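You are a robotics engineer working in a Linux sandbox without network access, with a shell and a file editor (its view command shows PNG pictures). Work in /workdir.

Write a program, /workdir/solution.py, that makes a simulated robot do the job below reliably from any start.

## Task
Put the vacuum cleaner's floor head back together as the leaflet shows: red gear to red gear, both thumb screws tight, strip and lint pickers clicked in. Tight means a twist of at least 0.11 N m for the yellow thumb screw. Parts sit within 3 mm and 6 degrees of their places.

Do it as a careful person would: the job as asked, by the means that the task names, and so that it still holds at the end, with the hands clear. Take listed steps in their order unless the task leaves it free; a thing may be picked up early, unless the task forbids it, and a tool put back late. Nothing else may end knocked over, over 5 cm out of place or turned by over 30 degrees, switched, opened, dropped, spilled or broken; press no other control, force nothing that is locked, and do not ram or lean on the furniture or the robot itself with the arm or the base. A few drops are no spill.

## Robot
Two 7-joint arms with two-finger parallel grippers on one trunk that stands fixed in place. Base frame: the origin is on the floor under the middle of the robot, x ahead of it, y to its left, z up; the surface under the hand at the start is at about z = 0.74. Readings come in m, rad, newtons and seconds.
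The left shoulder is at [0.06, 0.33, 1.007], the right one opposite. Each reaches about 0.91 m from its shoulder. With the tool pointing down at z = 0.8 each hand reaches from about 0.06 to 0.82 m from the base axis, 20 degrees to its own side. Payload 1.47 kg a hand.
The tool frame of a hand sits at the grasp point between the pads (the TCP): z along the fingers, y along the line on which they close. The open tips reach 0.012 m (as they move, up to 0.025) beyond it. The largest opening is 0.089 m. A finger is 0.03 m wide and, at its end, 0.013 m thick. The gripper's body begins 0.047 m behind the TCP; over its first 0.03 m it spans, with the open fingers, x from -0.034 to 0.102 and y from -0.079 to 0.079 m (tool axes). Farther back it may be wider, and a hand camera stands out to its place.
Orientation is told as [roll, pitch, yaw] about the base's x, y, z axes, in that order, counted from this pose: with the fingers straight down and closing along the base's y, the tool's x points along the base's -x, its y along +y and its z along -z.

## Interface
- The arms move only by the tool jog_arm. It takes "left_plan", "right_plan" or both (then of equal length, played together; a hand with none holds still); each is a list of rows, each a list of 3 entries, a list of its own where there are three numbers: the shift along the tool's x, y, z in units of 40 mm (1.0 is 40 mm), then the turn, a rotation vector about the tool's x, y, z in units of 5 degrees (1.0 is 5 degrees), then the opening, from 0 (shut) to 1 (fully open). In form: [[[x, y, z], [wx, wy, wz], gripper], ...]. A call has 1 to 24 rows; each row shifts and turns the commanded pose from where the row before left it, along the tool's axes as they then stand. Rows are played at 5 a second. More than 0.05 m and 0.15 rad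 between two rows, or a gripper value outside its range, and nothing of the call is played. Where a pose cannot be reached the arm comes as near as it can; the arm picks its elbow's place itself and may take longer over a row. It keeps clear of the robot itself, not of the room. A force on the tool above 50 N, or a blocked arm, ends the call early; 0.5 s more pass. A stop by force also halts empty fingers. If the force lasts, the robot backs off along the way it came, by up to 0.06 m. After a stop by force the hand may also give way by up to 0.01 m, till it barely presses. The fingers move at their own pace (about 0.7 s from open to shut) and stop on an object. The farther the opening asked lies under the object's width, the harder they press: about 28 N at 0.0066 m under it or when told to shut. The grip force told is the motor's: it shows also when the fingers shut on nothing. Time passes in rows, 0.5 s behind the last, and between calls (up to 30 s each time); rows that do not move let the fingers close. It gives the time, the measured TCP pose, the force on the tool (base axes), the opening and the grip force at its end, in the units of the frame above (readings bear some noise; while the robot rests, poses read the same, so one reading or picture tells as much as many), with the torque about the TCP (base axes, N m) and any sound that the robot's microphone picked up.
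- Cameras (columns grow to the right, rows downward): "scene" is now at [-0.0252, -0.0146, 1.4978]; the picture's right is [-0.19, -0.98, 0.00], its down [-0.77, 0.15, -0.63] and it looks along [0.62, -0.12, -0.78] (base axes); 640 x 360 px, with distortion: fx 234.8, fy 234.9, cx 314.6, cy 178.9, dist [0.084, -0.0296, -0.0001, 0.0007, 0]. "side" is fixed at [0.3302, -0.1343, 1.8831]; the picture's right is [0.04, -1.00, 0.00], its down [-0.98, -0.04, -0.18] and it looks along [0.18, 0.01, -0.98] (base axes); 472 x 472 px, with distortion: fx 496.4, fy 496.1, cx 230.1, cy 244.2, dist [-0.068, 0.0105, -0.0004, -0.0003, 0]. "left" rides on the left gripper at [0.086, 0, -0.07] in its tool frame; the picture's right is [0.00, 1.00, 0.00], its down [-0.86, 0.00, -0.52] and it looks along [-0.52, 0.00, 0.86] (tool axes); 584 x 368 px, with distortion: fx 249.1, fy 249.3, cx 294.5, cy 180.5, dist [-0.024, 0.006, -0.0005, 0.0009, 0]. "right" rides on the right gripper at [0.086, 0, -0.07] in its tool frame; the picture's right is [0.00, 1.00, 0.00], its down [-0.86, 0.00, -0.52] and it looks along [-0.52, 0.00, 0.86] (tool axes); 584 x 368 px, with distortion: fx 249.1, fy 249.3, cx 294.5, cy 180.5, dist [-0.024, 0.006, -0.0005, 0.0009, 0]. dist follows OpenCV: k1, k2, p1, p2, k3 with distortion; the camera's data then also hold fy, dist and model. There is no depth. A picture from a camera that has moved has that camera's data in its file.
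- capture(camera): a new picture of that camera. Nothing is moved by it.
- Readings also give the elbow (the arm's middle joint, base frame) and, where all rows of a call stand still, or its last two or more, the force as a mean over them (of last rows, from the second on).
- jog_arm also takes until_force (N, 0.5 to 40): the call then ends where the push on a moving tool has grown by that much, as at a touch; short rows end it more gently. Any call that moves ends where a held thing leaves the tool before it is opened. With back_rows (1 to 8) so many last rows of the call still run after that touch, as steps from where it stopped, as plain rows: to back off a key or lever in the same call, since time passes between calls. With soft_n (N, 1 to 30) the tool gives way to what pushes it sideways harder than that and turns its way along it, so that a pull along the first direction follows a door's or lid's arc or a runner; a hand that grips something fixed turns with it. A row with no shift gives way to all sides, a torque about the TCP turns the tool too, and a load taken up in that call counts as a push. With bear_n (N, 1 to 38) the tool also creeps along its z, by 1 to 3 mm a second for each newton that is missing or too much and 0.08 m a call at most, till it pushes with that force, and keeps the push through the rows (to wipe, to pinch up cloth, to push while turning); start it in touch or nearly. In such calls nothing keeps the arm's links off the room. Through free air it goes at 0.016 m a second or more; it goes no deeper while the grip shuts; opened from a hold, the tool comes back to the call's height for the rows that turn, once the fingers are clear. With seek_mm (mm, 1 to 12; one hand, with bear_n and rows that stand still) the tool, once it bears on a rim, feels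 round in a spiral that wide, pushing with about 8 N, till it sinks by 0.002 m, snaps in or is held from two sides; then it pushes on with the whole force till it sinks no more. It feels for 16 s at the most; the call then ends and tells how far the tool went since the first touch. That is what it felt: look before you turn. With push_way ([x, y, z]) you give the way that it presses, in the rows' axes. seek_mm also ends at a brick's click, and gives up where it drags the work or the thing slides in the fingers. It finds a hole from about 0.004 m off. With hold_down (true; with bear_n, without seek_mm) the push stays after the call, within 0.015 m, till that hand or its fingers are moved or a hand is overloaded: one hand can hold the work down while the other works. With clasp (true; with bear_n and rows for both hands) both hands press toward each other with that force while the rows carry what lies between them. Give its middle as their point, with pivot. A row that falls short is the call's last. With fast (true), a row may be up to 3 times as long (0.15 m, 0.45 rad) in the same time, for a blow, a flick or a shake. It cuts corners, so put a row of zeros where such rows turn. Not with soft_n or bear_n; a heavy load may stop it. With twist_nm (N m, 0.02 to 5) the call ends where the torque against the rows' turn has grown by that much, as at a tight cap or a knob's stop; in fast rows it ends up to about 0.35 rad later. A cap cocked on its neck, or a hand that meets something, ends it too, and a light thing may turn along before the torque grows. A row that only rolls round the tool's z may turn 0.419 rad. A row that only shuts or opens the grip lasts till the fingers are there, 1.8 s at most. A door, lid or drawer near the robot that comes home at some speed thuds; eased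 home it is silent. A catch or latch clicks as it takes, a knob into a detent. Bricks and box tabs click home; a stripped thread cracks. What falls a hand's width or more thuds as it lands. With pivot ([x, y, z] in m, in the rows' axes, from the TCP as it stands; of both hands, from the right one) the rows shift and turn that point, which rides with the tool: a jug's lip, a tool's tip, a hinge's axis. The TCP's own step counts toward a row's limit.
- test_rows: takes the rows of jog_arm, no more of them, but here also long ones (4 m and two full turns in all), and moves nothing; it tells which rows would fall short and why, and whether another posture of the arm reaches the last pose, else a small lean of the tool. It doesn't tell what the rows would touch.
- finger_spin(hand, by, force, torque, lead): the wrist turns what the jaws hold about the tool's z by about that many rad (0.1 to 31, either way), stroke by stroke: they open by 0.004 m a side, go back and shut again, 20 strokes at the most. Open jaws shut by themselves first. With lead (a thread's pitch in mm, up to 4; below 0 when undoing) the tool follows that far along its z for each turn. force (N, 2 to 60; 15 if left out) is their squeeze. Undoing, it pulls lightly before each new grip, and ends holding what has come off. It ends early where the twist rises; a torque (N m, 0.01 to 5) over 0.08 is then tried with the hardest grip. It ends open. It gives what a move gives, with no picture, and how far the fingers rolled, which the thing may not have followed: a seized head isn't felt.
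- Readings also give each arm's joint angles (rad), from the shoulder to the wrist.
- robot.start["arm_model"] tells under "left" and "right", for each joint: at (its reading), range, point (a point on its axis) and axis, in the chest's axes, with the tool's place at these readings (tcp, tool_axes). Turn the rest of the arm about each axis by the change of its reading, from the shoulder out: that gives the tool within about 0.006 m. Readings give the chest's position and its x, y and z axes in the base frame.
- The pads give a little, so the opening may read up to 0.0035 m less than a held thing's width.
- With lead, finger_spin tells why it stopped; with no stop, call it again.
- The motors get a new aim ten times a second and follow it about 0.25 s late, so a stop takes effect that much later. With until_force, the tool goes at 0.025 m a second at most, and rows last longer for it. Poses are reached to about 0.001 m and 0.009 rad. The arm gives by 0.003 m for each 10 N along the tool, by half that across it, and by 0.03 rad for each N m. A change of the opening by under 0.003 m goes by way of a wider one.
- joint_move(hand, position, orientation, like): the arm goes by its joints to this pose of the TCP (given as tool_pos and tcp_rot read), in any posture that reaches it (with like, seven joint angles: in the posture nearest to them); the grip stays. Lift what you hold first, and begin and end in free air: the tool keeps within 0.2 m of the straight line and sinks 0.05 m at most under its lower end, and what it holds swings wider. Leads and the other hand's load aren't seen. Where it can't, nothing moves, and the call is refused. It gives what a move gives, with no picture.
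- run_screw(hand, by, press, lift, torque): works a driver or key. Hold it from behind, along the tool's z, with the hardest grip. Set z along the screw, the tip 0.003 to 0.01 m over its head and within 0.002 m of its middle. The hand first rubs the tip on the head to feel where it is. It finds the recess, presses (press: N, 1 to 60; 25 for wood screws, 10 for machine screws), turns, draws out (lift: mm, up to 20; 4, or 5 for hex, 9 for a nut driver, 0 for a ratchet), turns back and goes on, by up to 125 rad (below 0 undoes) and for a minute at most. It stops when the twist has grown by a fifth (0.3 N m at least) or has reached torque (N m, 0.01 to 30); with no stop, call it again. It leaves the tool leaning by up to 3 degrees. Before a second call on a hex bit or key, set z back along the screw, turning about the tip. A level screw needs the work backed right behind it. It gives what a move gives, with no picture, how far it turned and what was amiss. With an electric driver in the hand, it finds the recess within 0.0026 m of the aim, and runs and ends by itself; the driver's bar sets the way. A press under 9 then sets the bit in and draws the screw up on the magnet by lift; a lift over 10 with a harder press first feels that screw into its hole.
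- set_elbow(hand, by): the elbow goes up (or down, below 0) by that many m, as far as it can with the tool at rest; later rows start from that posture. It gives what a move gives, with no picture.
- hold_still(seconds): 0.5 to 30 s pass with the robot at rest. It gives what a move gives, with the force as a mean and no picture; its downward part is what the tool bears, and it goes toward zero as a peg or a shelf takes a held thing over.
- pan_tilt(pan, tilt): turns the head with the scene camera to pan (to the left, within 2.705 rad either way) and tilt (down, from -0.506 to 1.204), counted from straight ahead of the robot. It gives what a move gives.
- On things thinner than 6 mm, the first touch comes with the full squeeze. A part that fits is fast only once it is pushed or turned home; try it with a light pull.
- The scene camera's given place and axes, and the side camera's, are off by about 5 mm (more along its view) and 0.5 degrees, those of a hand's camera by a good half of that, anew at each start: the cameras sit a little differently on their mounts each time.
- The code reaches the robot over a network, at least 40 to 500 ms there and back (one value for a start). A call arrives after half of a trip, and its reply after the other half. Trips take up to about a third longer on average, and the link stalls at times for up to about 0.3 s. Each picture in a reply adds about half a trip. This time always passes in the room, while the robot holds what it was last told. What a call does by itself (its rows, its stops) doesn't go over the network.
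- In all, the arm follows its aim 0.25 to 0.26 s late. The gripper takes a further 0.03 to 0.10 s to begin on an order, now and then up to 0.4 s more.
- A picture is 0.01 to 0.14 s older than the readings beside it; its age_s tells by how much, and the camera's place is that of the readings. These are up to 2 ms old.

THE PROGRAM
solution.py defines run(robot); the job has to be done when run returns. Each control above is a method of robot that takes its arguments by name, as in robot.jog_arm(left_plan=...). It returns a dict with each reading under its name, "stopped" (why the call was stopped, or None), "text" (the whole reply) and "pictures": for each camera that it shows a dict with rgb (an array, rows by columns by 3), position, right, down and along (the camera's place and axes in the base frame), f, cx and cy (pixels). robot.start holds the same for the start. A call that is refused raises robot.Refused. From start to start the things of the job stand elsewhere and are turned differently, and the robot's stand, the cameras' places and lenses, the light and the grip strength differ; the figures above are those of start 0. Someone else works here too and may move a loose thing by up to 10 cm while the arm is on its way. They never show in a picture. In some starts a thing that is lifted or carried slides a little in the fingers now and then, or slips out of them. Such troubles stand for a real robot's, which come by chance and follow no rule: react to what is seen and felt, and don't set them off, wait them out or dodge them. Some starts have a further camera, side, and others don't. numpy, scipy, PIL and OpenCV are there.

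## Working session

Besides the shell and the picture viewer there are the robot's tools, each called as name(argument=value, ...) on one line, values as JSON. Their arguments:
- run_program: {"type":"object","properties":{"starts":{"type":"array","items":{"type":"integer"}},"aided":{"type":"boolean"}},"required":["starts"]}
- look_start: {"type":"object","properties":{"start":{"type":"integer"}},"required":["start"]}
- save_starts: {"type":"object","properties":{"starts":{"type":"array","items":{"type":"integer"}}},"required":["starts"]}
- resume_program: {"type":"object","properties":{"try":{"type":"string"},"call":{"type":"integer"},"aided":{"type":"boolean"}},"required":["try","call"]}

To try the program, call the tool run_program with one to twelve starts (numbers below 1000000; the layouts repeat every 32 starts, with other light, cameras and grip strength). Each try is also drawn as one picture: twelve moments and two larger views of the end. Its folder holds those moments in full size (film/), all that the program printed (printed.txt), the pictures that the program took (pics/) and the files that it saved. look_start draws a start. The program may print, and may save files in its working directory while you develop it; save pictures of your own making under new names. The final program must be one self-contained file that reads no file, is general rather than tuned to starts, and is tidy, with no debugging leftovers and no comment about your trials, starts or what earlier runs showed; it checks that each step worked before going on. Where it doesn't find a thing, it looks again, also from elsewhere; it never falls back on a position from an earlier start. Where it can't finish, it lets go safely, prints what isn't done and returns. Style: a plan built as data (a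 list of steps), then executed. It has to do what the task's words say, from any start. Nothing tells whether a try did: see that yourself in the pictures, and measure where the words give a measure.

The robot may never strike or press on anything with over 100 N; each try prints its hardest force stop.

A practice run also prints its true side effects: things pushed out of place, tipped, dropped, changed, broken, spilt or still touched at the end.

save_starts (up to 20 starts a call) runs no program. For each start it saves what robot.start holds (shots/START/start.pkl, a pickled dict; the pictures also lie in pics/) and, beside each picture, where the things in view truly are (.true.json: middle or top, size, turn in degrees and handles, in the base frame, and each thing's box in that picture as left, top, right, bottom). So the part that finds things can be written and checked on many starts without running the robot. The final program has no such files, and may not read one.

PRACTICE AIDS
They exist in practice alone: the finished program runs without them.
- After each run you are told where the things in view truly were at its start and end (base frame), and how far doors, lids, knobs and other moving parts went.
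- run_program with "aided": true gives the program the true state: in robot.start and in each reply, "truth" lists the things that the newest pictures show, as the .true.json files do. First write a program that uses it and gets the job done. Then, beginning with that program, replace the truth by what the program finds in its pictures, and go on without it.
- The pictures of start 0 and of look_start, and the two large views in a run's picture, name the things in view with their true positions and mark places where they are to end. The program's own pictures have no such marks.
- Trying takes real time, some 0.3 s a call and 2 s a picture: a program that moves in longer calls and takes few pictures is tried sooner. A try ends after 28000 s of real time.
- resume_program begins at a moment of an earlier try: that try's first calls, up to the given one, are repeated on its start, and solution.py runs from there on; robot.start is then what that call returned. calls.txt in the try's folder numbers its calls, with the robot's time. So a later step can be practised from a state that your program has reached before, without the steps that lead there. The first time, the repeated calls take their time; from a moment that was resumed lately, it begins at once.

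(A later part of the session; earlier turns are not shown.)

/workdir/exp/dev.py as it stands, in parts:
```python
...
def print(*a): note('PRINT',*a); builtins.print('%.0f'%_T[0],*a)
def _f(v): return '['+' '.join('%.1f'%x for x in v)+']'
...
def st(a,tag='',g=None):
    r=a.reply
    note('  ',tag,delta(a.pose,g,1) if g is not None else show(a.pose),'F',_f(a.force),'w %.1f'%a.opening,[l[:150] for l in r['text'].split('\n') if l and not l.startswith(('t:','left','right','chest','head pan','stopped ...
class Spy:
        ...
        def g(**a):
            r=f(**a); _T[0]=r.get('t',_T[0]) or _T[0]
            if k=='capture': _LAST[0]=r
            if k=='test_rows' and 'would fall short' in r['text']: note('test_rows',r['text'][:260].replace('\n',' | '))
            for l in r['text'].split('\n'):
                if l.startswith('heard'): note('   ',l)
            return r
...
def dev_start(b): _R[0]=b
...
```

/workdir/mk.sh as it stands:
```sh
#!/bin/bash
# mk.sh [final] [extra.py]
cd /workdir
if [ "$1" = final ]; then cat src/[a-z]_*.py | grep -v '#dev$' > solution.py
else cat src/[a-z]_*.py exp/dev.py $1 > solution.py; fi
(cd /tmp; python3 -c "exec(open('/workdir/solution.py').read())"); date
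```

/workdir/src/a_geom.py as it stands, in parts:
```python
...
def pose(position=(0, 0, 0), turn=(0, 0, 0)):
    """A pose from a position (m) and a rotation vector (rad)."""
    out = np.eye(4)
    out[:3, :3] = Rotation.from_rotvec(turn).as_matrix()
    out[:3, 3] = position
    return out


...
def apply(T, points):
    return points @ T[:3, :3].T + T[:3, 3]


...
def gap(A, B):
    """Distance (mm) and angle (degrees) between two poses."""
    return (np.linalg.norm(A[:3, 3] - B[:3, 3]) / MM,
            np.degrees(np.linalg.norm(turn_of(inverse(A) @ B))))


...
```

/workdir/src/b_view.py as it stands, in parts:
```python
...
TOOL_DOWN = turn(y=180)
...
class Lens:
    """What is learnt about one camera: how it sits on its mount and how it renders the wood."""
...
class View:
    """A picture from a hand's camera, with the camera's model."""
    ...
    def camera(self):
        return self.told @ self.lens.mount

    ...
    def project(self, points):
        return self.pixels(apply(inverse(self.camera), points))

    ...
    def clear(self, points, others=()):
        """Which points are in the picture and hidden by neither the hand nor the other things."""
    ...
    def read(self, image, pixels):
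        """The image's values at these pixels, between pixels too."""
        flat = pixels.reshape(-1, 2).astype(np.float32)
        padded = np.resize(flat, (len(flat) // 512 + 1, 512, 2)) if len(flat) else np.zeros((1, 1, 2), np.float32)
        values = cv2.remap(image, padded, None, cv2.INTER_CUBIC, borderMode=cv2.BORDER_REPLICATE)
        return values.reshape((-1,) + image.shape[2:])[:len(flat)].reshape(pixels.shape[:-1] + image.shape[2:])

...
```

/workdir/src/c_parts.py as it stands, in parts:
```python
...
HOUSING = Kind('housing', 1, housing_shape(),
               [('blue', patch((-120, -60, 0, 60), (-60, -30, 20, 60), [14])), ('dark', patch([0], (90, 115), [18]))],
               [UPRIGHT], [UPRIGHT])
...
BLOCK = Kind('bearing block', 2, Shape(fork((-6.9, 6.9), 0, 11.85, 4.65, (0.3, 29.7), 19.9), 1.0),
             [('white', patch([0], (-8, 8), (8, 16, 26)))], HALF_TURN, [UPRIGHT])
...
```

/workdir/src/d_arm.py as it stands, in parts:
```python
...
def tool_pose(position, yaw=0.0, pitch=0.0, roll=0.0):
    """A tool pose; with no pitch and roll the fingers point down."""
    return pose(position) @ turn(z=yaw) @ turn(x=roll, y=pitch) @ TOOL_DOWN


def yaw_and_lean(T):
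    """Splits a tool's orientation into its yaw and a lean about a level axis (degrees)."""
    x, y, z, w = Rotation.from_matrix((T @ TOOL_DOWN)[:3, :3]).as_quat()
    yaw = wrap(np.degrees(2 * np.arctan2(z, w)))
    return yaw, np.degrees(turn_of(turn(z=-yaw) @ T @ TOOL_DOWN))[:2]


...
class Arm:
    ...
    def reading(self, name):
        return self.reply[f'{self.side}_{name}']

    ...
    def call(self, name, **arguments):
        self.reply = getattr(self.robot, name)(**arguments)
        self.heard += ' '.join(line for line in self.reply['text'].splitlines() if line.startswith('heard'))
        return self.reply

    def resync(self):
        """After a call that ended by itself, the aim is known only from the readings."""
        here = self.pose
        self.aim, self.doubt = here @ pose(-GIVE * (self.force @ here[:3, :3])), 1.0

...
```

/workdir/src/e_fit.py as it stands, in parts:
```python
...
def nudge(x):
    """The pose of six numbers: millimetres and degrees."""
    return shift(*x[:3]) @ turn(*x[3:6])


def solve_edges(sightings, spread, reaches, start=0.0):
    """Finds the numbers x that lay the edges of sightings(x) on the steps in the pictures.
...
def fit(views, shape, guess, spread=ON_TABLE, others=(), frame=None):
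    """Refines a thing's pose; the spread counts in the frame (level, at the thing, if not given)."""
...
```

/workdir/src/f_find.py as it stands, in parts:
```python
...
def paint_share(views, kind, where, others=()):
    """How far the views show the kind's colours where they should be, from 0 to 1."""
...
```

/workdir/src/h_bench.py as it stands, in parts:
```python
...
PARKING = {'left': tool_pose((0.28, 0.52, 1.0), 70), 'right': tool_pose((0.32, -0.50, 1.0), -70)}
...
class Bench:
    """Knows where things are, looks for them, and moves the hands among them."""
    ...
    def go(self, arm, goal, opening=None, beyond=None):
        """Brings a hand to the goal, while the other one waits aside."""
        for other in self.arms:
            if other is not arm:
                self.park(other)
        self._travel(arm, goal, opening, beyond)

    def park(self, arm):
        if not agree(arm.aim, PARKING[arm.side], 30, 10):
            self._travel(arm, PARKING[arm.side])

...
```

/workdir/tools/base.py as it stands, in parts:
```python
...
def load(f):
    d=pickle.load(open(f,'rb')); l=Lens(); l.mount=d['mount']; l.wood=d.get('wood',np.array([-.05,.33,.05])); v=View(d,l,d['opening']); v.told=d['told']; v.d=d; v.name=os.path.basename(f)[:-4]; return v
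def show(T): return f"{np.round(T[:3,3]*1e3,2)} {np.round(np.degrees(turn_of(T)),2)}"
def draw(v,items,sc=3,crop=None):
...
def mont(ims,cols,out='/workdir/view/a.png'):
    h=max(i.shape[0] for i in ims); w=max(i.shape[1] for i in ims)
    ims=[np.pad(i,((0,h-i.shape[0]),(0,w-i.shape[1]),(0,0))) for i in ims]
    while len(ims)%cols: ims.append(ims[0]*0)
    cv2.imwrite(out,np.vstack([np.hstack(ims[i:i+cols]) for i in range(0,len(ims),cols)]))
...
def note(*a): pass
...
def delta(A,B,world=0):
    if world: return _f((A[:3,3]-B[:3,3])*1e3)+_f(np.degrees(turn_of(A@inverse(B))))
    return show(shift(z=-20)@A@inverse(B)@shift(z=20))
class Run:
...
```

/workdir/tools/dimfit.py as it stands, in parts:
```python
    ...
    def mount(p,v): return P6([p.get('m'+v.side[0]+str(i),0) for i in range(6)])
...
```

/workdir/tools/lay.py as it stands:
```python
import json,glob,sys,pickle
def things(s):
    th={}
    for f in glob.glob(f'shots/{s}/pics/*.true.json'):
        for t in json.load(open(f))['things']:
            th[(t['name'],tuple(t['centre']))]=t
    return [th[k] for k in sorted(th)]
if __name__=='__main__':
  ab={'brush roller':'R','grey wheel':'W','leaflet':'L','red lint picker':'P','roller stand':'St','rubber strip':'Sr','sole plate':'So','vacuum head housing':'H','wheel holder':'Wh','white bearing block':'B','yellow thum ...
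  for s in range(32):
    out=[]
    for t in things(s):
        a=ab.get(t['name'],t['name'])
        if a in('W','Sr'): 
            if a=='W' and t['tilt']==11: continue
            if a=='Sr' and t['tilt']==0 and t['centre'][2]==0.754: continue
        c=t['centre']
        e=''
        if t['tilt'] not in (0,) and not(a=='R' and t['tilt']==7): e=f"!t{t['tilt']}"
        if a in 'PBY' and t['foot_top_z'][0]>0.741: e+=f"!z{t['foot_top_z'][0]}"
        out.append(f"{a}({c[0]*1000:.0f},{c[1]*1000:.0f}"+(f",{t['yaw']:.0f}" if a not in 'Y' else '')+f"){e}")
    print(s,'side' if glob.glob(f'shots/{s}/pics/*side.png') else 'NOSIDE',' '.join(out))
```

View /workdir/view/a.png

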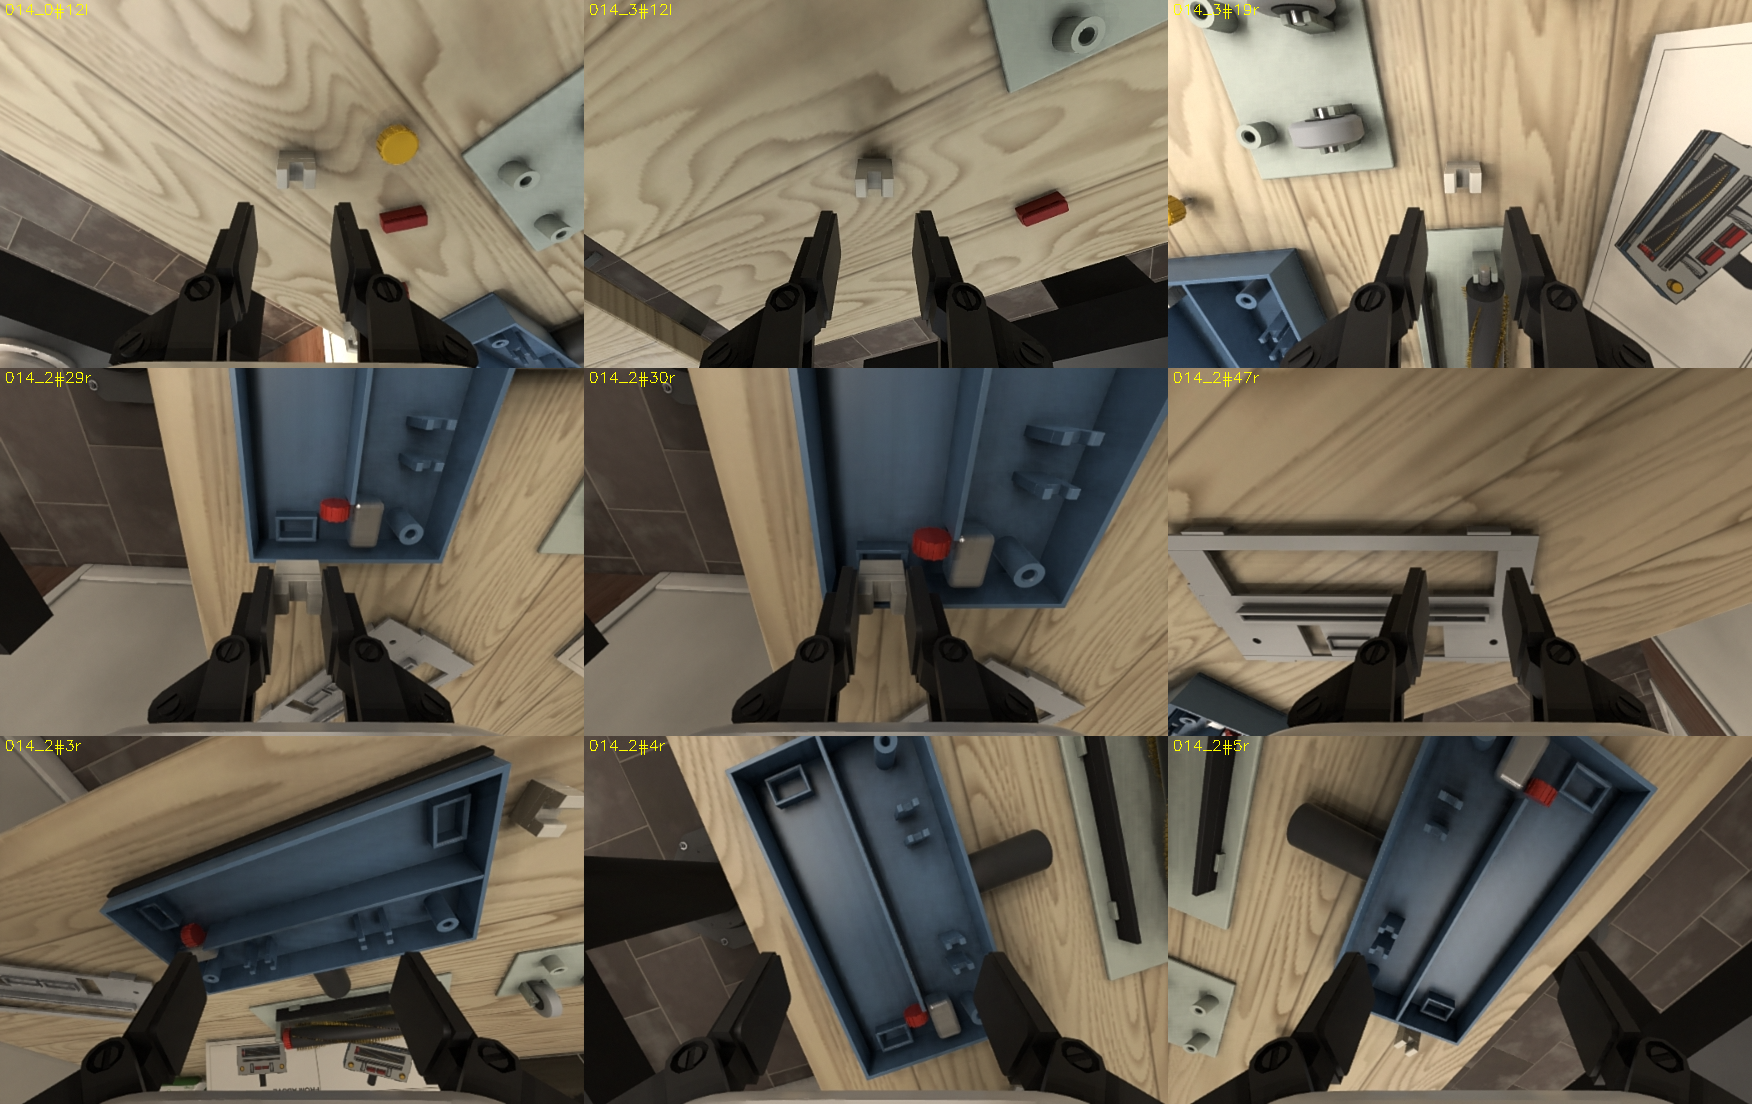

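```bash
cd /workdir && export OMP_NUM_THREADS=1; cat > tools/t.py <<'E'
exec(open('/workdir/tools/base.py').read())
ims=[]
for n,i,kind in [('014_start0',12,BLOCK),('014_start3',12,BLOCK),('014_start3',19,BLOCK),('014_start2',24,BLOCK),('014_start2',29,HOUSING),('014_start2',30,HOUSING),('014_start3',16,HOUSING),('014_start3',17,HOUSING)]:
    v=Run(n)[i]; t=min((t for t in v.things if t.kind is kind),key=lambda t:gap(t.pose,v.tool)[0]); oth=[b for b in v.items if b[1] is not t.pose]
    f=fit([v],kind.shape,t.pose,(8,8,0,0,0,5),oth)
    print(v.name,delta(f.pose,t.pose,1),'%.2f'%f.score,'paint %.2f'%paint_share([v],kind,f.pose,oth))
    for c,p in kind.paint:
        p=apply(f.pose,p); p=p[v.clear(p,oth)]; print('   ',c,(v.read(v.tones,v.project(p))-v.lens.wood).round(2).tolist())
    ims.append(draw(v,[(kind.shape,f.pose)],4,(240,130,350,215)) if kind is BLOCK else draw(v,[(kind.shape,f.pose)]+oth[-1:],2,(190,0,520,260)))
mont(ims[:6],3)
E
python3 tools/t.py
```

```text
014_0#12l [1.2 -0.8 0.0][0.0 0.0 0.4] 0.57 paint 0.66
    white [[-0.3700000047683716, -0.009999999776482582, -0.0], [-0.3199999928474426, -0.03999999910593033, -0.0], [-0.09000000357627869, -0.14000000059604645, -0.019999999552965164], [-0.3799999952316284, 0.0, -0.0], [-0.20000000298023224, -0.07000000029802322, -0.019999999552965164], [0.029999999329447746, -0.1599999964237213, -0.029999999329447746]]
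014_3#12l [0.7 0.1 0.0][0.0 0.0 -2.1] 0.65 paint 0.60
    white [[-0.4399999976158142, -0.05000000074505806, -0.0], [-0.4399999976158142, -0.05999999865889549, -0.009999999776482582], [0.10999999940395355, -0.1899999976158142, -0.019999999552965164], [-0.4300000071525574, -0.05999999865889549, -0.0], [-0.4099999964237213, -0.05999999865889549, -0.0], [0.10999999940395355, -0.1899999976158142, -0.019999999552965164]]
014_3#19r [0.4 0.0 0.0][0.0 0.0 -0.6] 0.65 paint 1.00
    white [[-0.10000000149011612, -0.10999999940395355, -0.019999999552965164], [0.15000000596046448, -0.18000000715255737, -0.019999999552965164], [0.10999999940395355, -0.17000000178813934, -0.029999999329447746], [-0.11999999731779099, -0.10000000149011612, -0.019999999552965164], [0.20999999344348907, -0.18000000715255737, -0.029999999329447746], [0.1899999976158142, -0.18000000715255737, -0.019999999552965164]]
014_2#24r [-0.1 -1.6 0.0][0.0 0.0 -0.5] 0.68 paint 0.96
    white [[-0.17000000178813934, -0.09000000357627869, -0.009999999776482582], [-0.12999999523162842, -0.07999999821186066, -0.009999999776482582], [-0.019999999552965164, -0.15000000596046448, -0.019999999552965164], [-0.23000000417232513, -0.07999999821186066, -0.009999999776482582], [-0.15000000596046448, -0.07999999821186066, -0.0], [-0.019999999552965164, -0.15000000596046448, -0.019999999552965164]]
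014_2#29r [-0.4 -0.8 0.0][0.0 0.0 -0.4] 0.62 paint 0.75
    blue [[-1.1399999856948853, -0.5699999928474426, -0.029999999329447746], [-0.3700000047683716, -0.6499999761581421, -0.03999999910593033], [-0.5600000023841858, -0.6700000166893005, -0.029999999329447746], [-0.7400000095367432, -0.7200000286102295, -0.009999999776482582]]
    dark []
014_2#30r [0.2 -0.4 0.0][0.0 0.0 0.1] 0.49 paint 0.75
    blue [[-1.2000000476837158, -0.6399999856948853, -0.019999999552965164], [-0.36000001430511475, -0.6600000262260437, -0.05000000074505806], [-0.550000011920929, -0.6899999976158142, -0.029999999329447746], [-0.8399999737739563, -0.7300000190734863, -0.019999999552965164]]
    dark []
014_3#16l [0.7 0.4 0.0][0.0 0.0 0.0] 0.74 paint 0.75
    blue [[-1.7699999809265137, -0.6800000071525574, -0.05999999865889549], [-1.7400000095367432, -0.8600000143051147, -0.029999999329447746], [-1.6200000047683716, -0.699999988079071, -0.03999999910593033], [-0.30000001192092896, -0.6200000047683716, -0.029999999329447746], [-1.0299999713897705, -0.5899999737739563, -0.029999999329447746], [-0.44999998807907104, -0.6200000047683716, -0.03999999910593033], [-0.6100000143051147, -0.6700000166893005, -0.03999999910593033], [-1.0199999809265137, -0.75, -0.019999999552965164]]
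    dark []
014_3#17l [-0.4 -0.3 0.0][0.0 0.0 -0.1] 0.73 paint 0.75
    blue [[-1.649999976158142, -0.699999988079071, -0.07999999821186066], [-0.38999998569488525, -0.6299999952316284, -0.019999999552965164], [-1.1799999475479126, -0.6000000238418579, -0.03999999910593033], [-0.49000000953674316, -0.6100000143051147, -0.03999999910593033], [-0.6700000166893005, -0.6600000262260437, -0.05999999865889549], [-1.159999966621399, -0.800000011920929, -0.009999999776482582]]
    dark []
```

View /workdir/view/a.png

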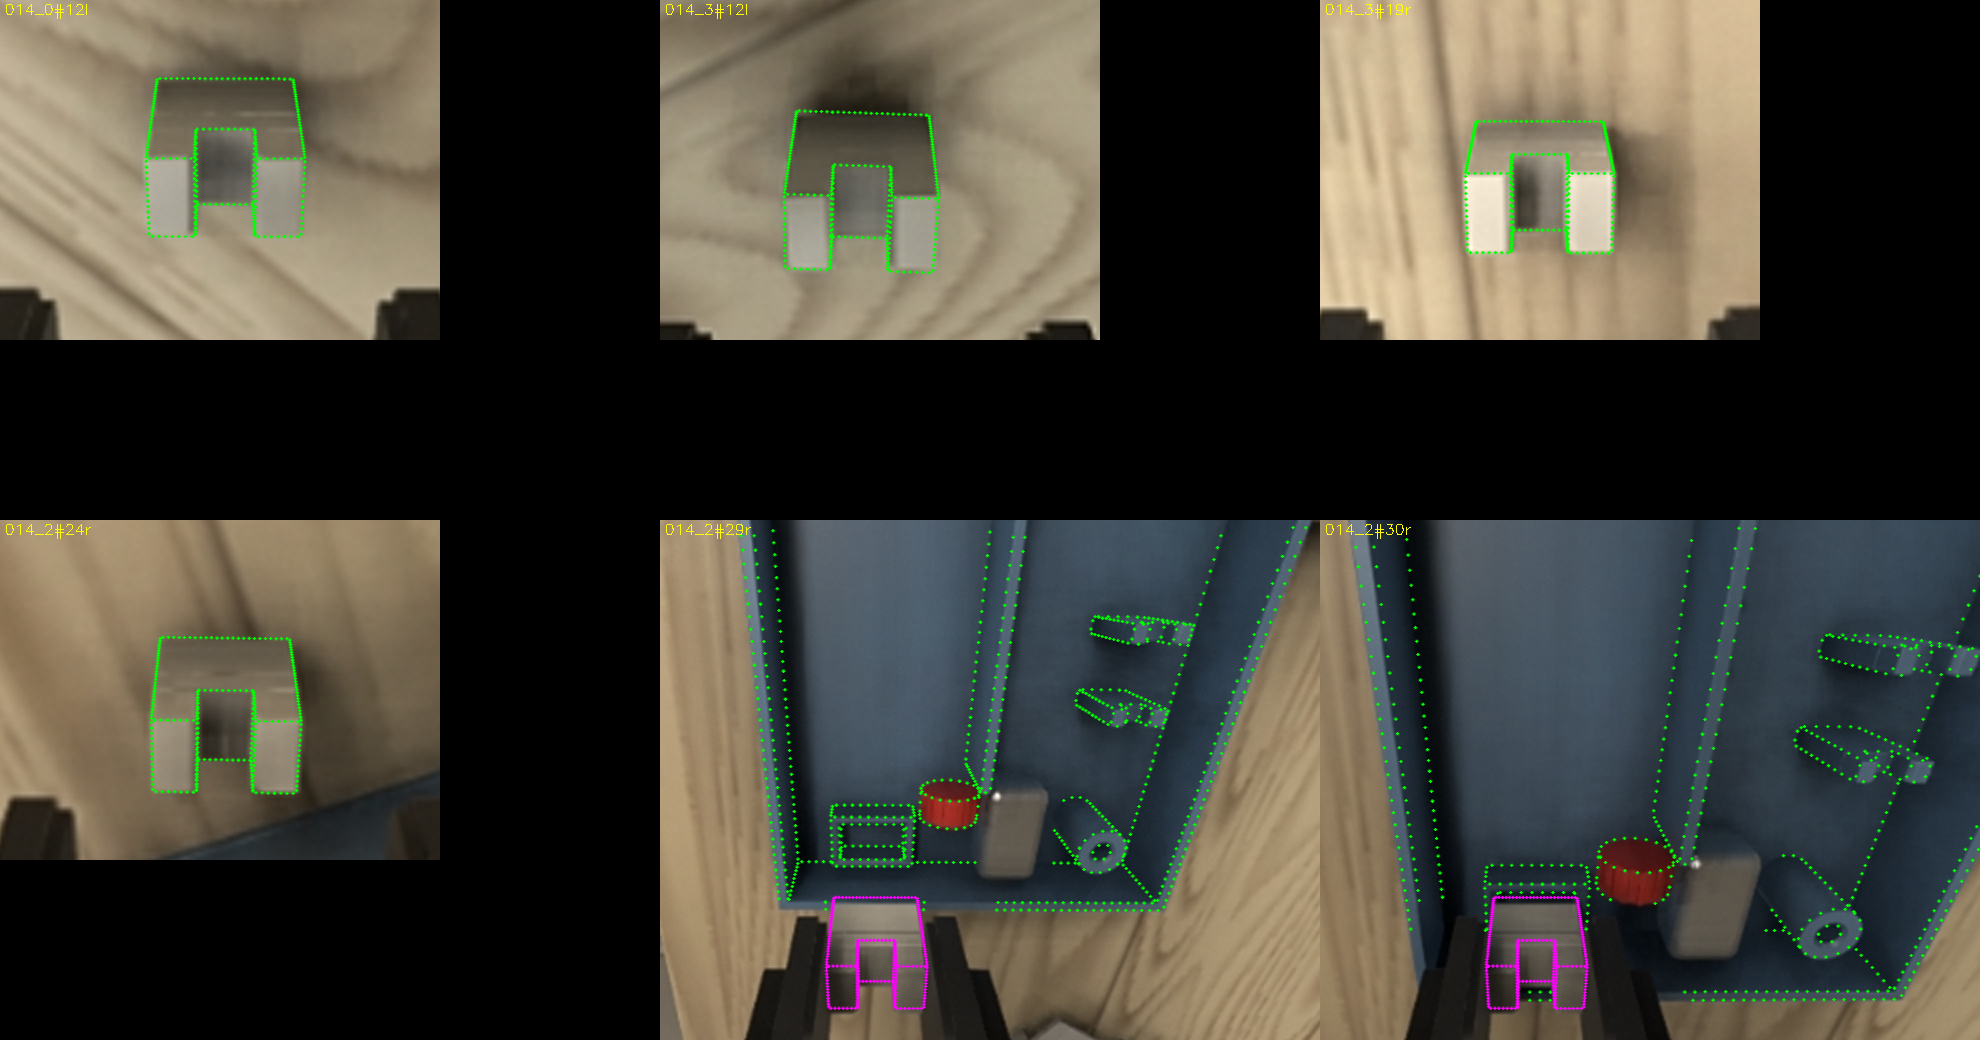

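```bash
cd /workdir && export OMP_NUM_THREADS=1; cat > tools/t.py <<'E'
exec(open('/workdir/tools/base.py').read())
R=Run('014_start2')
H=R[20].things[0].pose
V=[]
for i in range(0,31):
    if R.L[i]['side']!='right': continue
    v=R[i]; pts=apply(H,HOUSING.shape.points[::20]); c=v.clear(pts).mean(); d=np.linalg.norm(v.camera[:3,3]-H[:3,3])
    if c>0.3 and d<0.42:
        f=fit([v],HOUSING.shape,H,(5,5,0,0,0,2)); g=fit([v],HOUSING.shape,f.pose,(3,3,5,1,1,1))
        print(v.name,'%.2f %.2f'%(c,d),delta(f.pose,H,1),'%.2f'%f.score,'| 6dof',delta(g.pose,H,1),'%.2f'%g.score, 'yaw',np.round(yaw_and_lean(v.tool)[0]))
        V.append(v)
print(show(H))
lens=V[0].lens
for W in ([v for v in V if v.name[-3:] in('#3r','#4r','#5r')],V):
    m0=lens.mount.copy()
    def sight(x):
        lens.mount=m0@nudge(x[6:]); return [(v,HOUSING.shape,H@nudge(x[:6]),()) for v in W]
    x,s=solve_edges(sight,(10,10,1,0,0,3,3,3,3,.5,.5,.5),(3,2.5,2,1.8,1.4,1.2,1.2,1.2,1.2))
    print(len(W),show(lens.mount),show(H@nudge(x[:6])),s)
    for v in W:
        f=fit([v],HOUSING.shape,H@nudge(x[:6]),(5,5,0,0,0,2)); print('   ',v.name,delta(f.pose,H@nudge(x[:6]),1),'%.2f'%f.score)
E
python3 tools/t.py
```

```text
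014_2#1r 0.34 0.33 [1.5 -0.4 0.0][0.0 0.0 -0.3] 0.71 | 6dof [1.4 -0.4 0.6][-0.1 -0.1 -0.3] 0.73 yaw -0.0
014_2#2r 0.92 0.38 [1.3 0.7 0.0][0.0 0.0 -0.4] 0.72 | 6dof [1.4 0.6 -0.1][0.2 -0.3 -0.3] 0.72 yaw 0.0
014_2#3r 0.94 0.22 [1.4 0.3 0.0][0.0 0.0 -0.4] 0.70 | 6dof [1.0 -0.0 0.5][0.1 -0.0 -0.3] 0.74 yaw -19.0
014_2#4r 0.79 0.22 [1.1 0.3 0.0][0.0 0.0 -0.3] 0.72 | 6dof [1.2 0.3 0.5][0.2 -0.1 -0.3] 0.74 yaw -109.0
014_2#5r 0.82 0.22 [1.0 0.3 0.0][0.0 0.0 -0.3] 0.71 | 6dof [1.2 0.4 0.7][-0.2 -0.0 -0.3] 0.78 yaw 121.0
014_2#12r 0.89 0.23 [1.2 0.1 0.0][0.0 0.0 -0.3] 0.77 | 6dof [1.2 -0.1 0.3][0.3 -0.1 -0.3] 0.81 yaw -10.0
014_2#13r 0.91 0.23 [1.2 0.4 0.0][0.0 0.0 -0.3] 0.76 | 6dof [1.2 0.2 0.5][0.2 -0.1 -0.3] 0.81 yaw -15.0
014_2#19r 0.35 0.29 [0.7 0.2 0.0][0.0 0.0 -0.2] 0.76 | 6dof [0.6 0.1 0.7][0.1 -0.2 -0.3] 0.79 yaw -43.0
014_2#26r 0.32 0.31 [1.5 -1.0 0.0][0.0 0.0 -0.4] 0.63 | 6dof [1.7 -0.7 0.8][-0.0 0.3 -0.1] 0.70 yaw -109.0
014_2#29r 0.44 0.19 [-0.4 -0.9 0.0][0.0 0.0 -0.3] 0.61 | 6dof [-0.8 -0.5 1.5][0.4 -0.1 -0.2] 0.77 yaw -87.0
014_2#30r 0.39 0.15 [-0.2 -1.3 0.0][0.0 0.0 -0.2] 0.45 | 6dof [-0.6 -1.0 1.5][0.4 -0.1 -0.2] 0.70 yaw -87.0
[ 527.46 -150.83  739.83] [  0.     0.   -86.83]
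3 [-2.08  5.6  -0.51] [-0.24  0.19 -0.18] [ 528.59 -150.64  740.35] [  0.    0.  -87.1] 0.7389976962363218
    014_2#3r [-0.1 -0.1 0.0][0.0 0.0 -0.0] 0.74
    014_2#4r [0.1 0.0 0.0][0.0 0.0 0.0] 0.74
    014_2#5r [-0.0 0.1 0.0][0.0 0.0 0.0] 0.77
11 [-0.86  5.84 -0.93] [-0.21 -0.11 -0.06] [ 528.5  -150.71  740.74] [  0.     0.   -87.32] 0.6737308536169908
    014_2#1r [0.1 -0.3 0.0][0.0 0.0 0.0] 0.72
    014_2#2r [0.0 -0.2 0.0][0.0 0.0 0.1] 0.72
    014_2#3r [-0.1 0.0 0.0][0.0 0.0 -0.0] 0.74
    014_2#4r [0.3 0.1 0.0][0.0 0.0 0.1] 0.73
    014_2#5r [-0.0 0.1 0.0][0.0 0.0 0.0] 0.78
    014_2#12r [-0.1 -0.0 0.0][0.0 0.0 0.0] 0.80
    014_2#13r [0.1 0.2 0.0][0.0 0.0 0.0] 0.81
    014_2#19r [0.2 -0.0 0.0][0.0 0.0 -0.0] 0.79
    014_2#26r [0.2 -0.8 0.0][0.0 0.0 0.0] 0.66
    014_2#29r [-0.9 -0.8 0.0][0.0 0.0 -0.1] 0.72
    014_2#30r [-0.5 -1.2 0.0][0.0 0.0 -0.0] 0.59
```

```bash
cd /workdir && cat > exp/p1.py <<'E'
import time
def run(robot):
    b=Bench(robot); dev_start(b); w0=time.time()
    def J(a,tag): note(tag,a.side[0],show(a.pose)[:22],_f(np.degrees(a.reading('joint angles'))),'elbow',_f((np.array(a.reading('elbow'))-a.shoulder)*1e3),'wall %.0f'%(time.time()-w0))
    for a in b.arms:
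        s=1 if a.side=='left' else -1
        J(a,'start'); b.park(a); J(a,'park')
    for a in b.arms:
        s=1 if a.side=='left' else -1
        def reset():
            P=PARKING[a.side]; rot=Rotation.from_matrix((P@TOOL_DOWN)[:3,:3]).as_euler('xyz')
            try:
                r=a.call('joint_move',hand=a.side,position=P[:3,3].tolist(),orientation=rot.tolist(),like=np.radians([-120,40,100,140,-30,60,-120]).tolist()); a.resync(); st(a,'jm'); J(a,'reset')
            except robot.Refused as e: note('refused',e)
        reset()
        for x,y,yaw,pitch in [(.55,.15,-90,0),(.70,0,-100,0),(.45,-.05,90,0),(.33,.05,170,0),(.5,.3,-150,0),(.72,.3,-20,0),(.4,.25,-90,0),(.3,.15,-90,0),(.55,-.25,-90,15),(.5,.55,-40,0),(.65,.1,-90,0)]:
            g=tool_pose((x,s*y,.87),-s*yaw,pitch)
            try: b.go(a,g); J(a,'go %d'%yaw)
            except Trouble as e: note(e)
        b.park(a); J(a,'park'); reset()
E
./mk.sh exp/p1.py
```

```text
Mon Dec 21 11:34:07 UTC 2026
```

run_program(starts=[3])

```text
start 3: the program ran to its end; ended at 99 s after 56 calls; force stops 0; side effects: none; picture: runs/015_start3/film.png
truly, at the start (base frame, m): vacuum head housing middle [0.516, -0.2, 0.757], turned -89.0 degrees; brush roller middle [0.712, -0.197, 0.77], turned -92.0 degrees; sole plate middle [0.598, -0.532, 0.749], turned -63.0 degrees; white bearing block middle [0.707, -0.007, 0.755], turned -95.0 degrees; grey wheel middle [0.629, 0.105, 0.768], turned -90.0 degrees; white bearing block middle [0.545, 0.238, 0.755], turned -27.0 degrees; grey wheel middle [0.629, 0.035, 0.768], turned -90.0 degrees; rubber strip middle [0.661, -0.195, 0.754], turned -92.0 degrees; yellow thumb screw middle [0.779, 0.109, 0.752], turned -111.0 degrees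; red lint picker middle [0.409, -0.025, 0.747], turned 48.0 degrees; yellow thumb screw middle [0.483, -0.012, 0.752], turned 16.0 degrees; red lint picker middle [0.454, 0.137, 0.747], turned -88.0 degrees; wheel holder middle [0.605, 0.07, 0.755], turned -90.0 degrees; roller stand middle [0.691, -0.197, 0.756], turned -92.0 degrees
truly, at the end (base frame, m): vacuum head housing middle [0.516, -0.2, 0.757], turned -89.0 degrees; brush roller middle [0.712, -0.197, 0.77], turned -92.0 degrees; sole plate middle [0.598, -0.532, 0.749], turned -63.0 degrees; white bearing block middle [0.707, -0.007, 0.755], turned -95.0 degrees; grey wheel middle [0.629, 0.105, 0.768], turned -90.0 degrees; white bearing block middle [0.545, 0.238, 0.755], turned -27.0 degrees; grey wheel middle [0.629, 0.035, 0.768], turned -90.0 degrees; rubber strip middle [0.661, -0.195, 0.754], turned -92.0 degrees; yellow thumb screw middle [0.779, 0.109, 0.752], turned -111.0 degrees; red lint picker middle [0.409, -0.025, 0.747], turned 48.0 degrees; yellow thumb screw middle [0.483, -0.012, 0.752], turned 16.0 degrees; red lint picker middle [0.454, 0.137, 0.747], turned -88.0 degrees
```

```bash
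cd /workdir; cut -c1-250 runs/015_start3/log.txt; python3 -c "
import pickle;d=pickle.load(open('shots/3/start.pkl','rb'));print(d['arm_model']['left'])"
```

```text
   0.0 start r [468.4 -339.5 1035.9][ [66.8 -27.9 -55.9 118.7 -23.3 78.8 -161.0] elbow [-4.1 -119.5 272.1] wall 0
   2.5 park r [319.8 -500.5 1000.9][ [24.4 -49.0 -42.9 139.2 -31.3 82.0 -112.3] elbow [-162.9 -112.6 222.3] wall 2
   2.5 start l [385.2 71.8 1065.2][0. [46.6 -12.6 -7.2 114.0 -1.6 78.5 -140.1] elbow [-4.1 13.8 295.1] wall 2
   5.8 park l [279.0 520.9 1000.5][1 [6.9 -48.0 -35.9 142.3 -25.9 80.8 -124.6] elbow [-187.0 52.2 229.0] wall 5
  10.6    jm [320.1 -500.4 1000.0][103.2 147.3 0.0] F [-0.6 -0.1 -0.1] w 88.6  
  10.6 reset r [320.1 -500.4 1000.0][ [-149.0 53.6 133.8 138.6 -35.7 85.5 -107.5] elbow [-164.5 -139.8 202.0] wall 10
  13.6 go -90 r [550.3 -148.2 869.7][1 [-118.6 -22.5 135.1 112.2 19.5 53.4 -83.4] elbow [102.6 111.8 256.7] wall 13
  15.5 go -100 r [687.3 -6.6 872.2][-13 [-140.2 -63.4 144.8 40.6 31.4 82.3 -62.7] elbow [233.4 156.4 92.8] wall 15
  20.8 go 90 r [448.5 49.1 871.5][-12 [-77.7 -45.3 107.4 104.8 47.7 67.4 103.7] elbow [3.7 226.9 195.4] wall 19
  23.7 go 170 r [328.4 -51.0 871.9][-1 [-26.4 -23.1 71.0 140.9 28.8 50.7 33.9] elbow [-65.7 87.6 276.2] wall 22
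  26.0 go -150 r [499.9 -302.0 870.5][- [-41.4 3.3 45.2 131.3 -3.0 46.5 -24.4] elbow [65.6 -7.4 289.7] wall 24
  30.1 go -20 r [718.5 -299.4 870.8][- [-26.6 54.6 50.9 68.0 -40.4 75.2 -138.4] elbow [252.2 -80.9 142.6] wall 28
  32.5 go -90 r [399.8 -249.8 868.0][- [-47.1 -28.3 60.1 148.3 32.0 51.3 -101.2] elbow [-45.0 114.2 268.3] wall 31
  34.1 go -90 r [299.0 -148.5 868.7][1 [-22.1 -46.6 59.0 155.5 44.9 62.1 -88.1] elbow [-164.7 112.7 220.9] wall 33
  37.6 go -90 r [550.2 248.4 869.0][-1 [-118.8 -70.8 129.6 35.3 59.2 77.2 -57.1] elbow [175.3 234.0 64.1] wall 35
  42.7 go -40 r [502.3 -548.1 872.8][- [-166.5 -14.5 138.5 119.5 12.2 50.2 -175.0] elbow [117.2 -5.6 270.2] wall 40
  45.9 go -90 r [647.7 -100.6 870.3][1 [-133.1 -42.1 143.9 80.8 25.4 65.4 -82.3] elbow [176.1 142.0 189.2] wall 43
  49.6 park r [320.0 -500.1 1001.7][ [-151.7 51.4 135.1 138.5 -33.5 84.1 -109.5] elbow [-164.6 -128.3 212.0] wall 47
  50.5    jm [320.0 -500.4 999.8][-103.4 -147.1 -0.0] F [0.3 -0.5 0.3] w 88.6  
  50.5 reset r [320.0 -500.4 999.8][- [-148.0 54.0 133.3 138.3 -36.1 86.2 -106.9] elbow [-161.7 -146.4 202.9] wall 48
  55.0    jm [279.6 519.9 1000.0][103.1 -147.5 0.3] F [0.1 0.1 -0.1] w 88.5  
  55.0 reset l [279.6 519.9 1000.0][1 [-133.7 80.4 132.3 138.2 -50.2 108.6 -95.1] elbow [-167.1 231.2 80.6] wall 51
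  58.3 go -90 l [551.5 151.1 866.9][-1 [-42.3 45.9 76.1 109.2 -49.2 67.6 -37.2] elbow [196.0 108.9 192.7] wall 54
  60.9 go -100 l [689.3 6.7 871.6][137. [10.0 69.1 56.1 38.3 -50.8 87.3 -39.3] elbow [271.2 -92.9 78.0] wall 56
  66.9 go 90 l [448.9 -50.3 871.1][12 [2.4 27.7 47.8 107.0 -24.9 55.9 151.0] elbow [167.7 -48.9 241.7] wall 60
  69.6 go 170 l [329.3 49.8 870.4][179 [-17.6 -16.4 63.3 142.0 20.1 46.8 40.8] elbow [-42.8 -64.2 289.1] wall 62
  71.9 go -150 l [499.7 299.8 869.1][17 [-30.4 3.0 34.5 131.3 -2.1 46.5 -24.4] elbow [66.5 5.3 291.3] wall 64
  76.0 go -20 l [718.3 299.6 870.9][-3 [-23.4 51.1 43.6 69.3 -34.3 72.2 -140.8] elbow [246.0 64.8 152.4] wall 66
  78.4 go -90 l [400.5 251.0 870.3][-1 [-39.3 -24.1 52.5 148.9 25.4 48.8 -96.4] elbow [-41.5 -89.0 281.9] wall 68
  80.0 go -90 l [300.9 152.3 870.4][-1 [-17.7 -42.4 54.6 156.3 40.2 58.5 -85.2] elbow [-154.8 -95.8 232.8] wall 69
  83.4 go -90 l [547.4 -246.8 870.6][1 [-118.3 -68.1 134.5 39.0 54.3 75.0 -57.4] elbow [168.9 -235.4 77.6] wall 71
  89.3 go -40 l [502.1 547.8 870.2][61 [-166.7 -14.9 138.6 119.6 12.9 50.1 -175.5] elbow [118.1 10.1 273.8] wall 76
  93.3 go -90 l [651.1 100.8 871.1][12 [-133.9 -42.8 144.1 79.4 25.8 66.2 -82.7] elbow [181.7 -145.4 189.5] wall 78
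  97.3 park l [279.6 518.8 1000.1][1 [-157.1 58.4 136.0 141.2 -36.0 88.6 -112.7] elbow [-197.8 121.4 185.1] wall 81
  99.0    jm [280.2 520.0 1000.2][103.2 -147.2 0.2] F [-0.2 -0.3 -0.5] w 88.5  
  99.0 reset l [280.2 520.0 1000.2][1 [-153.4 61.2 134.6 140.6 -38.5 91.0 -110.1] elbow [-199.1 142.7 171.7] wall 82
{'at': [0.81332, -0.21991, -0.12601, 1.98933, -0.0281, 1.37061, -2.44573], 'range': [[-3.05433, 3.05433], [-2.02458, 2.05949], [-3.05433, 3.05433], [-0.05236, 3.15905], [-3.05433, 3.05433], [-1.65806, 3.10669], [-3.05433, 3.05433]], 'point': [[0.06, 0.33, 0.0], [0.06, 0.33, 0.0], [0.0161, 0.3764, 0.2859], [0.0558, 0.344, 0.2973], [0.3266, 0.1206, 0.3051], [0.3266, 0.1206, 0.3051], [0.3849, 0.0719, 0.2081]], 'axis': [[0.0, 0.0, -1.0], [0.7266, 0.687, 0.0], [0.1498, -0.1585, -0.9759], [0.6366, 0.7707, -0.0274], [-0.7521, 0.6283, 0.1989], [0.6411, 0.7674, 0.0001], [0.0, -0.0001, 1.0]], 'slides': [False, False, False, False, False, False, False], 'tcp': [0.3849, 0.0719, 0.0583], 'tool_axes': [[-1.0, 0.0002, 0.0], [0.0002, 1.0, 0.0001], [0.0, 0.0001, -1.0]]}
```

```bash
cd /workdir && export OMP_NUM_THREADS=1; cat > tools/t.py <<'E'
exec(open('/workdir/tools/base.py').read())
for run in ('012_start4','012_start19'):
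  L=[]
  for f in glob.glob(f'runs/{run}/*.pkl'):
    d=pickle.load(open(f,'rb')); r=d['read']; h=d['side']
    v=View(d,Lens(),80); P=pose(r[h+'_tool_pos'],Rotation.from_euler('xyz',r[h+'_tcp_rot']).as_rotvec())@TOOL_DOWN
    L.append((r['t'],os.path.basename(f),delta(v.tool,P,1),_f(P[:3,3]*1e3),_f(np.degrees(r[h+'_joint angles']))))
  for l in sorted(L)[::2]: print(*l)
R=Run('014_start2')
for i,d in enumerate(R.L[:32]):
    if d['side']=='right': print(i,_f((np.array(d['position'])-d['told'][:3,3])*1e3))
E
python3 tools/t.py
```

```text
13.6 v001.pkl [0.6 0.2 1.1][-0.0 0.2 0.0] [497.3 -257.9 863.7] [-5.7 19.4 9.0 109.2 11.6 74.2 -152.0]
23.4 v003.pkl [0.4 -0.1 1.3][-0.1 0.1 0.0] [474.7 -250.1 867.5] [9.6 -1.6 3.5 137.1 -8.2 43.2 79.0]
42.7 S_held.pkl [0.5 0.1 1.1][-0.0 0.2 0.1] [512.1 -557.7 805.8] [-34.1 20.3 7.6 119.6 -3.9 40.5 -174.5]
60.6 S_after.pkl [0.5 0.1 1.1][0.1 0.1 -0.0] [478.3 -198.7 847.6] [-7.5 4.5 25.0 133.7 -3.0 41.8 -66.9]
79.4 Y0_held.pkl [0.4 -0.0 1.0][0.0 0.1 0.1] [704.1 -61.2 811.4] [13.2 59.6 19.2 53.9 -17.8 69.1 -60.3]
92.8 Y_in.pkl [0.5 -0.1 1.3][0.0 0.1 0.1] [507.5 -356.7 811.9] [-20.6 11.0 17.2 132.4 -5.4 37.4 -86.3]
139.9 Y_spun0.pkl [0.2 -0.1 1.2][-0.2 0.1 -0.0] [507.0 -356.7 809.8] [4.6 10.9 -7.8 132.3 1.4 37.4 90.8]
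240.0 Y_spun2.pkl [0.6 -0.2 1.5][-0.1 0.1 0.0] [504.4 -358.2 806.0] [8.2 11.2 -11.7 133.0 3.3 36.6 93.6]
265.5 T_pre.pkl [0.5 -0.2 1.3][0.0 0.1 -0.0] [666.5 -253.6 808.8] [-6.2 38.5 16.7 91.0 -12.9 52.4 -76.1]
276.5 T_over.pkl [0.3 -0.0 1.0][0.0 0.1 -0.0] [475.9 -218.6 831.4] [-6.9 5.7 22.2 135.3 -4.7 39.9 -67.8]
295.9 T_after.pkl [0.4 -0.2 1.5][0.0 0.0 0.1] [473.9 -219.5 847.2] [-5.3 4.0 22.0 133.7 -8.4 44.6 -63.2]
311.3 P0_held.pkl [0.4 -0.1 1.3][0.0 0.1 0.0] [438.9 7.2 801.3] [14.2 23.5 28.4 119.2 -16.3 41.0 -34.0]
323.6 P0_in.pkl [0.1 -0.1 1.0][-0.1 0.2 0.1] [509.9 -271.0 813.4] [1.4 10.8 5.6 132.0 0.6 36.7 99.7]
6.0 v001.pkl [-0.6 0.4 0.8][0.1 0.1 0.0] [451.1 -261.8 864.7] [112.9 -37.8 -102.1 120.0 -19.8 73.3 -126.3]
16.4 v003.pkl [-0.6 0.2 0.8][-0.1 0.0 -0.0] [430.2 -251.8 866.5] [59.8 -13.6 -45.2 145.5 -22.6 44.6 91.1]
39.3 S_held.pkl [-0.5 0.2 0.9][-0.0 0.1 0.1] [469.8 -603.5 805.2] [17.8 29.8 -53.9 121.3 34.2 45.4 92.6]
60.9 S_after.pkl [-0.4 0.1 0.9][0.1 -0.0 0.0] [430.1 -200.0 850.5] [84.5 -8.6 -64.6 141.9 -13.7 43.1 -61.3]
80.5 Y0_held.pkl [-0.4 0.4 0.8][0.1 0.0 0.0] [319.4 -192.8 810.1] [73.2 -24.1 -51.1 162.4 -31.4 37.5 -39.5]
94.5 Y_in.pkl [-0.1 0.0 0.6][0.1 0.0 -0.0] [476.2 -366.4 804.8] [100.1 -24.0 -106.3 138.1 -37.3 40.1 -69.9]
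106.6 Y_spun0.pkl [-0.4 0.3 1.0][0.1 -0.0 0.1] [474.5 -363.3 805.5] [100.1 -24.3 -105.8 137.8 -36.6 41.2 -70.1]
124.9 T_held.pkl [-0.4 0.1 0.7][0.1 0.0 0.0] [619.9 -229.7 808.1] [146.0 -44.6 -126.3 101.1 -42.4 57.1 -50.4]
136.8 T_in.pkl [-0.4 0.3 0.7][0.0 0.0 0.0] [435.0 -223.9 816.9] [105.6 -13.8 -91.3 144.5 -23.6 36.9 -57.2]
151.3 P0_pre.pkl [-0.6 0.1 0.7][0.1 -0.0 0.0] [394.3 -41.6 793.8] [98.0 22.2 -56.7 132.9 30.5 38.7 -51.5]
173.4 P0_over.pkl [-0.5 0.3 0.7][-0.1 0.0 -0.0] [474.0 -269.0 812.2] [88.6 35.2 -81.1 135.8 48.9 49.5 62.3]
193.2 P0_after.pkl [-0.4 0.3 0.9][-0.1 0.0 0.0] [476.9 -270.6 847.3] [93.3 33.4 -88.6 134.1 43.8 54.1 63.8]
0 [-0.8 0.1 0.9]
1 [-0.6 0.1 0.6]
2 [-0.8 0.1 0.9]
3 [-0.7 0.1 0.6]
4 [-0.6 0.1 0.8]
5 [-0.5 0.1 0.7]
12 [-0.6 0.1 0.8]
13 [-0.7 0.2 0.8]
15 [-0.8 0.3 0.8]
16 [-0.8 0.4 0.8]
19 [-0.8 0.5 0.8]
20 [-0.7 0.5 0.7]
21 [-0.7 0.6 0.6]
24 [-0.6 0.7 0.6]
25 [-0.6 0.7 0.6]
26 [-0.5 0.8 0.5]
27 [-0.5 1.0 0.5]
28 [-0.4 1.0 0.5]
29 [0.5 1.0 0.5]
30 [0.4 1.0 0.5]
31 [-0.4 1.0 0.5]
```

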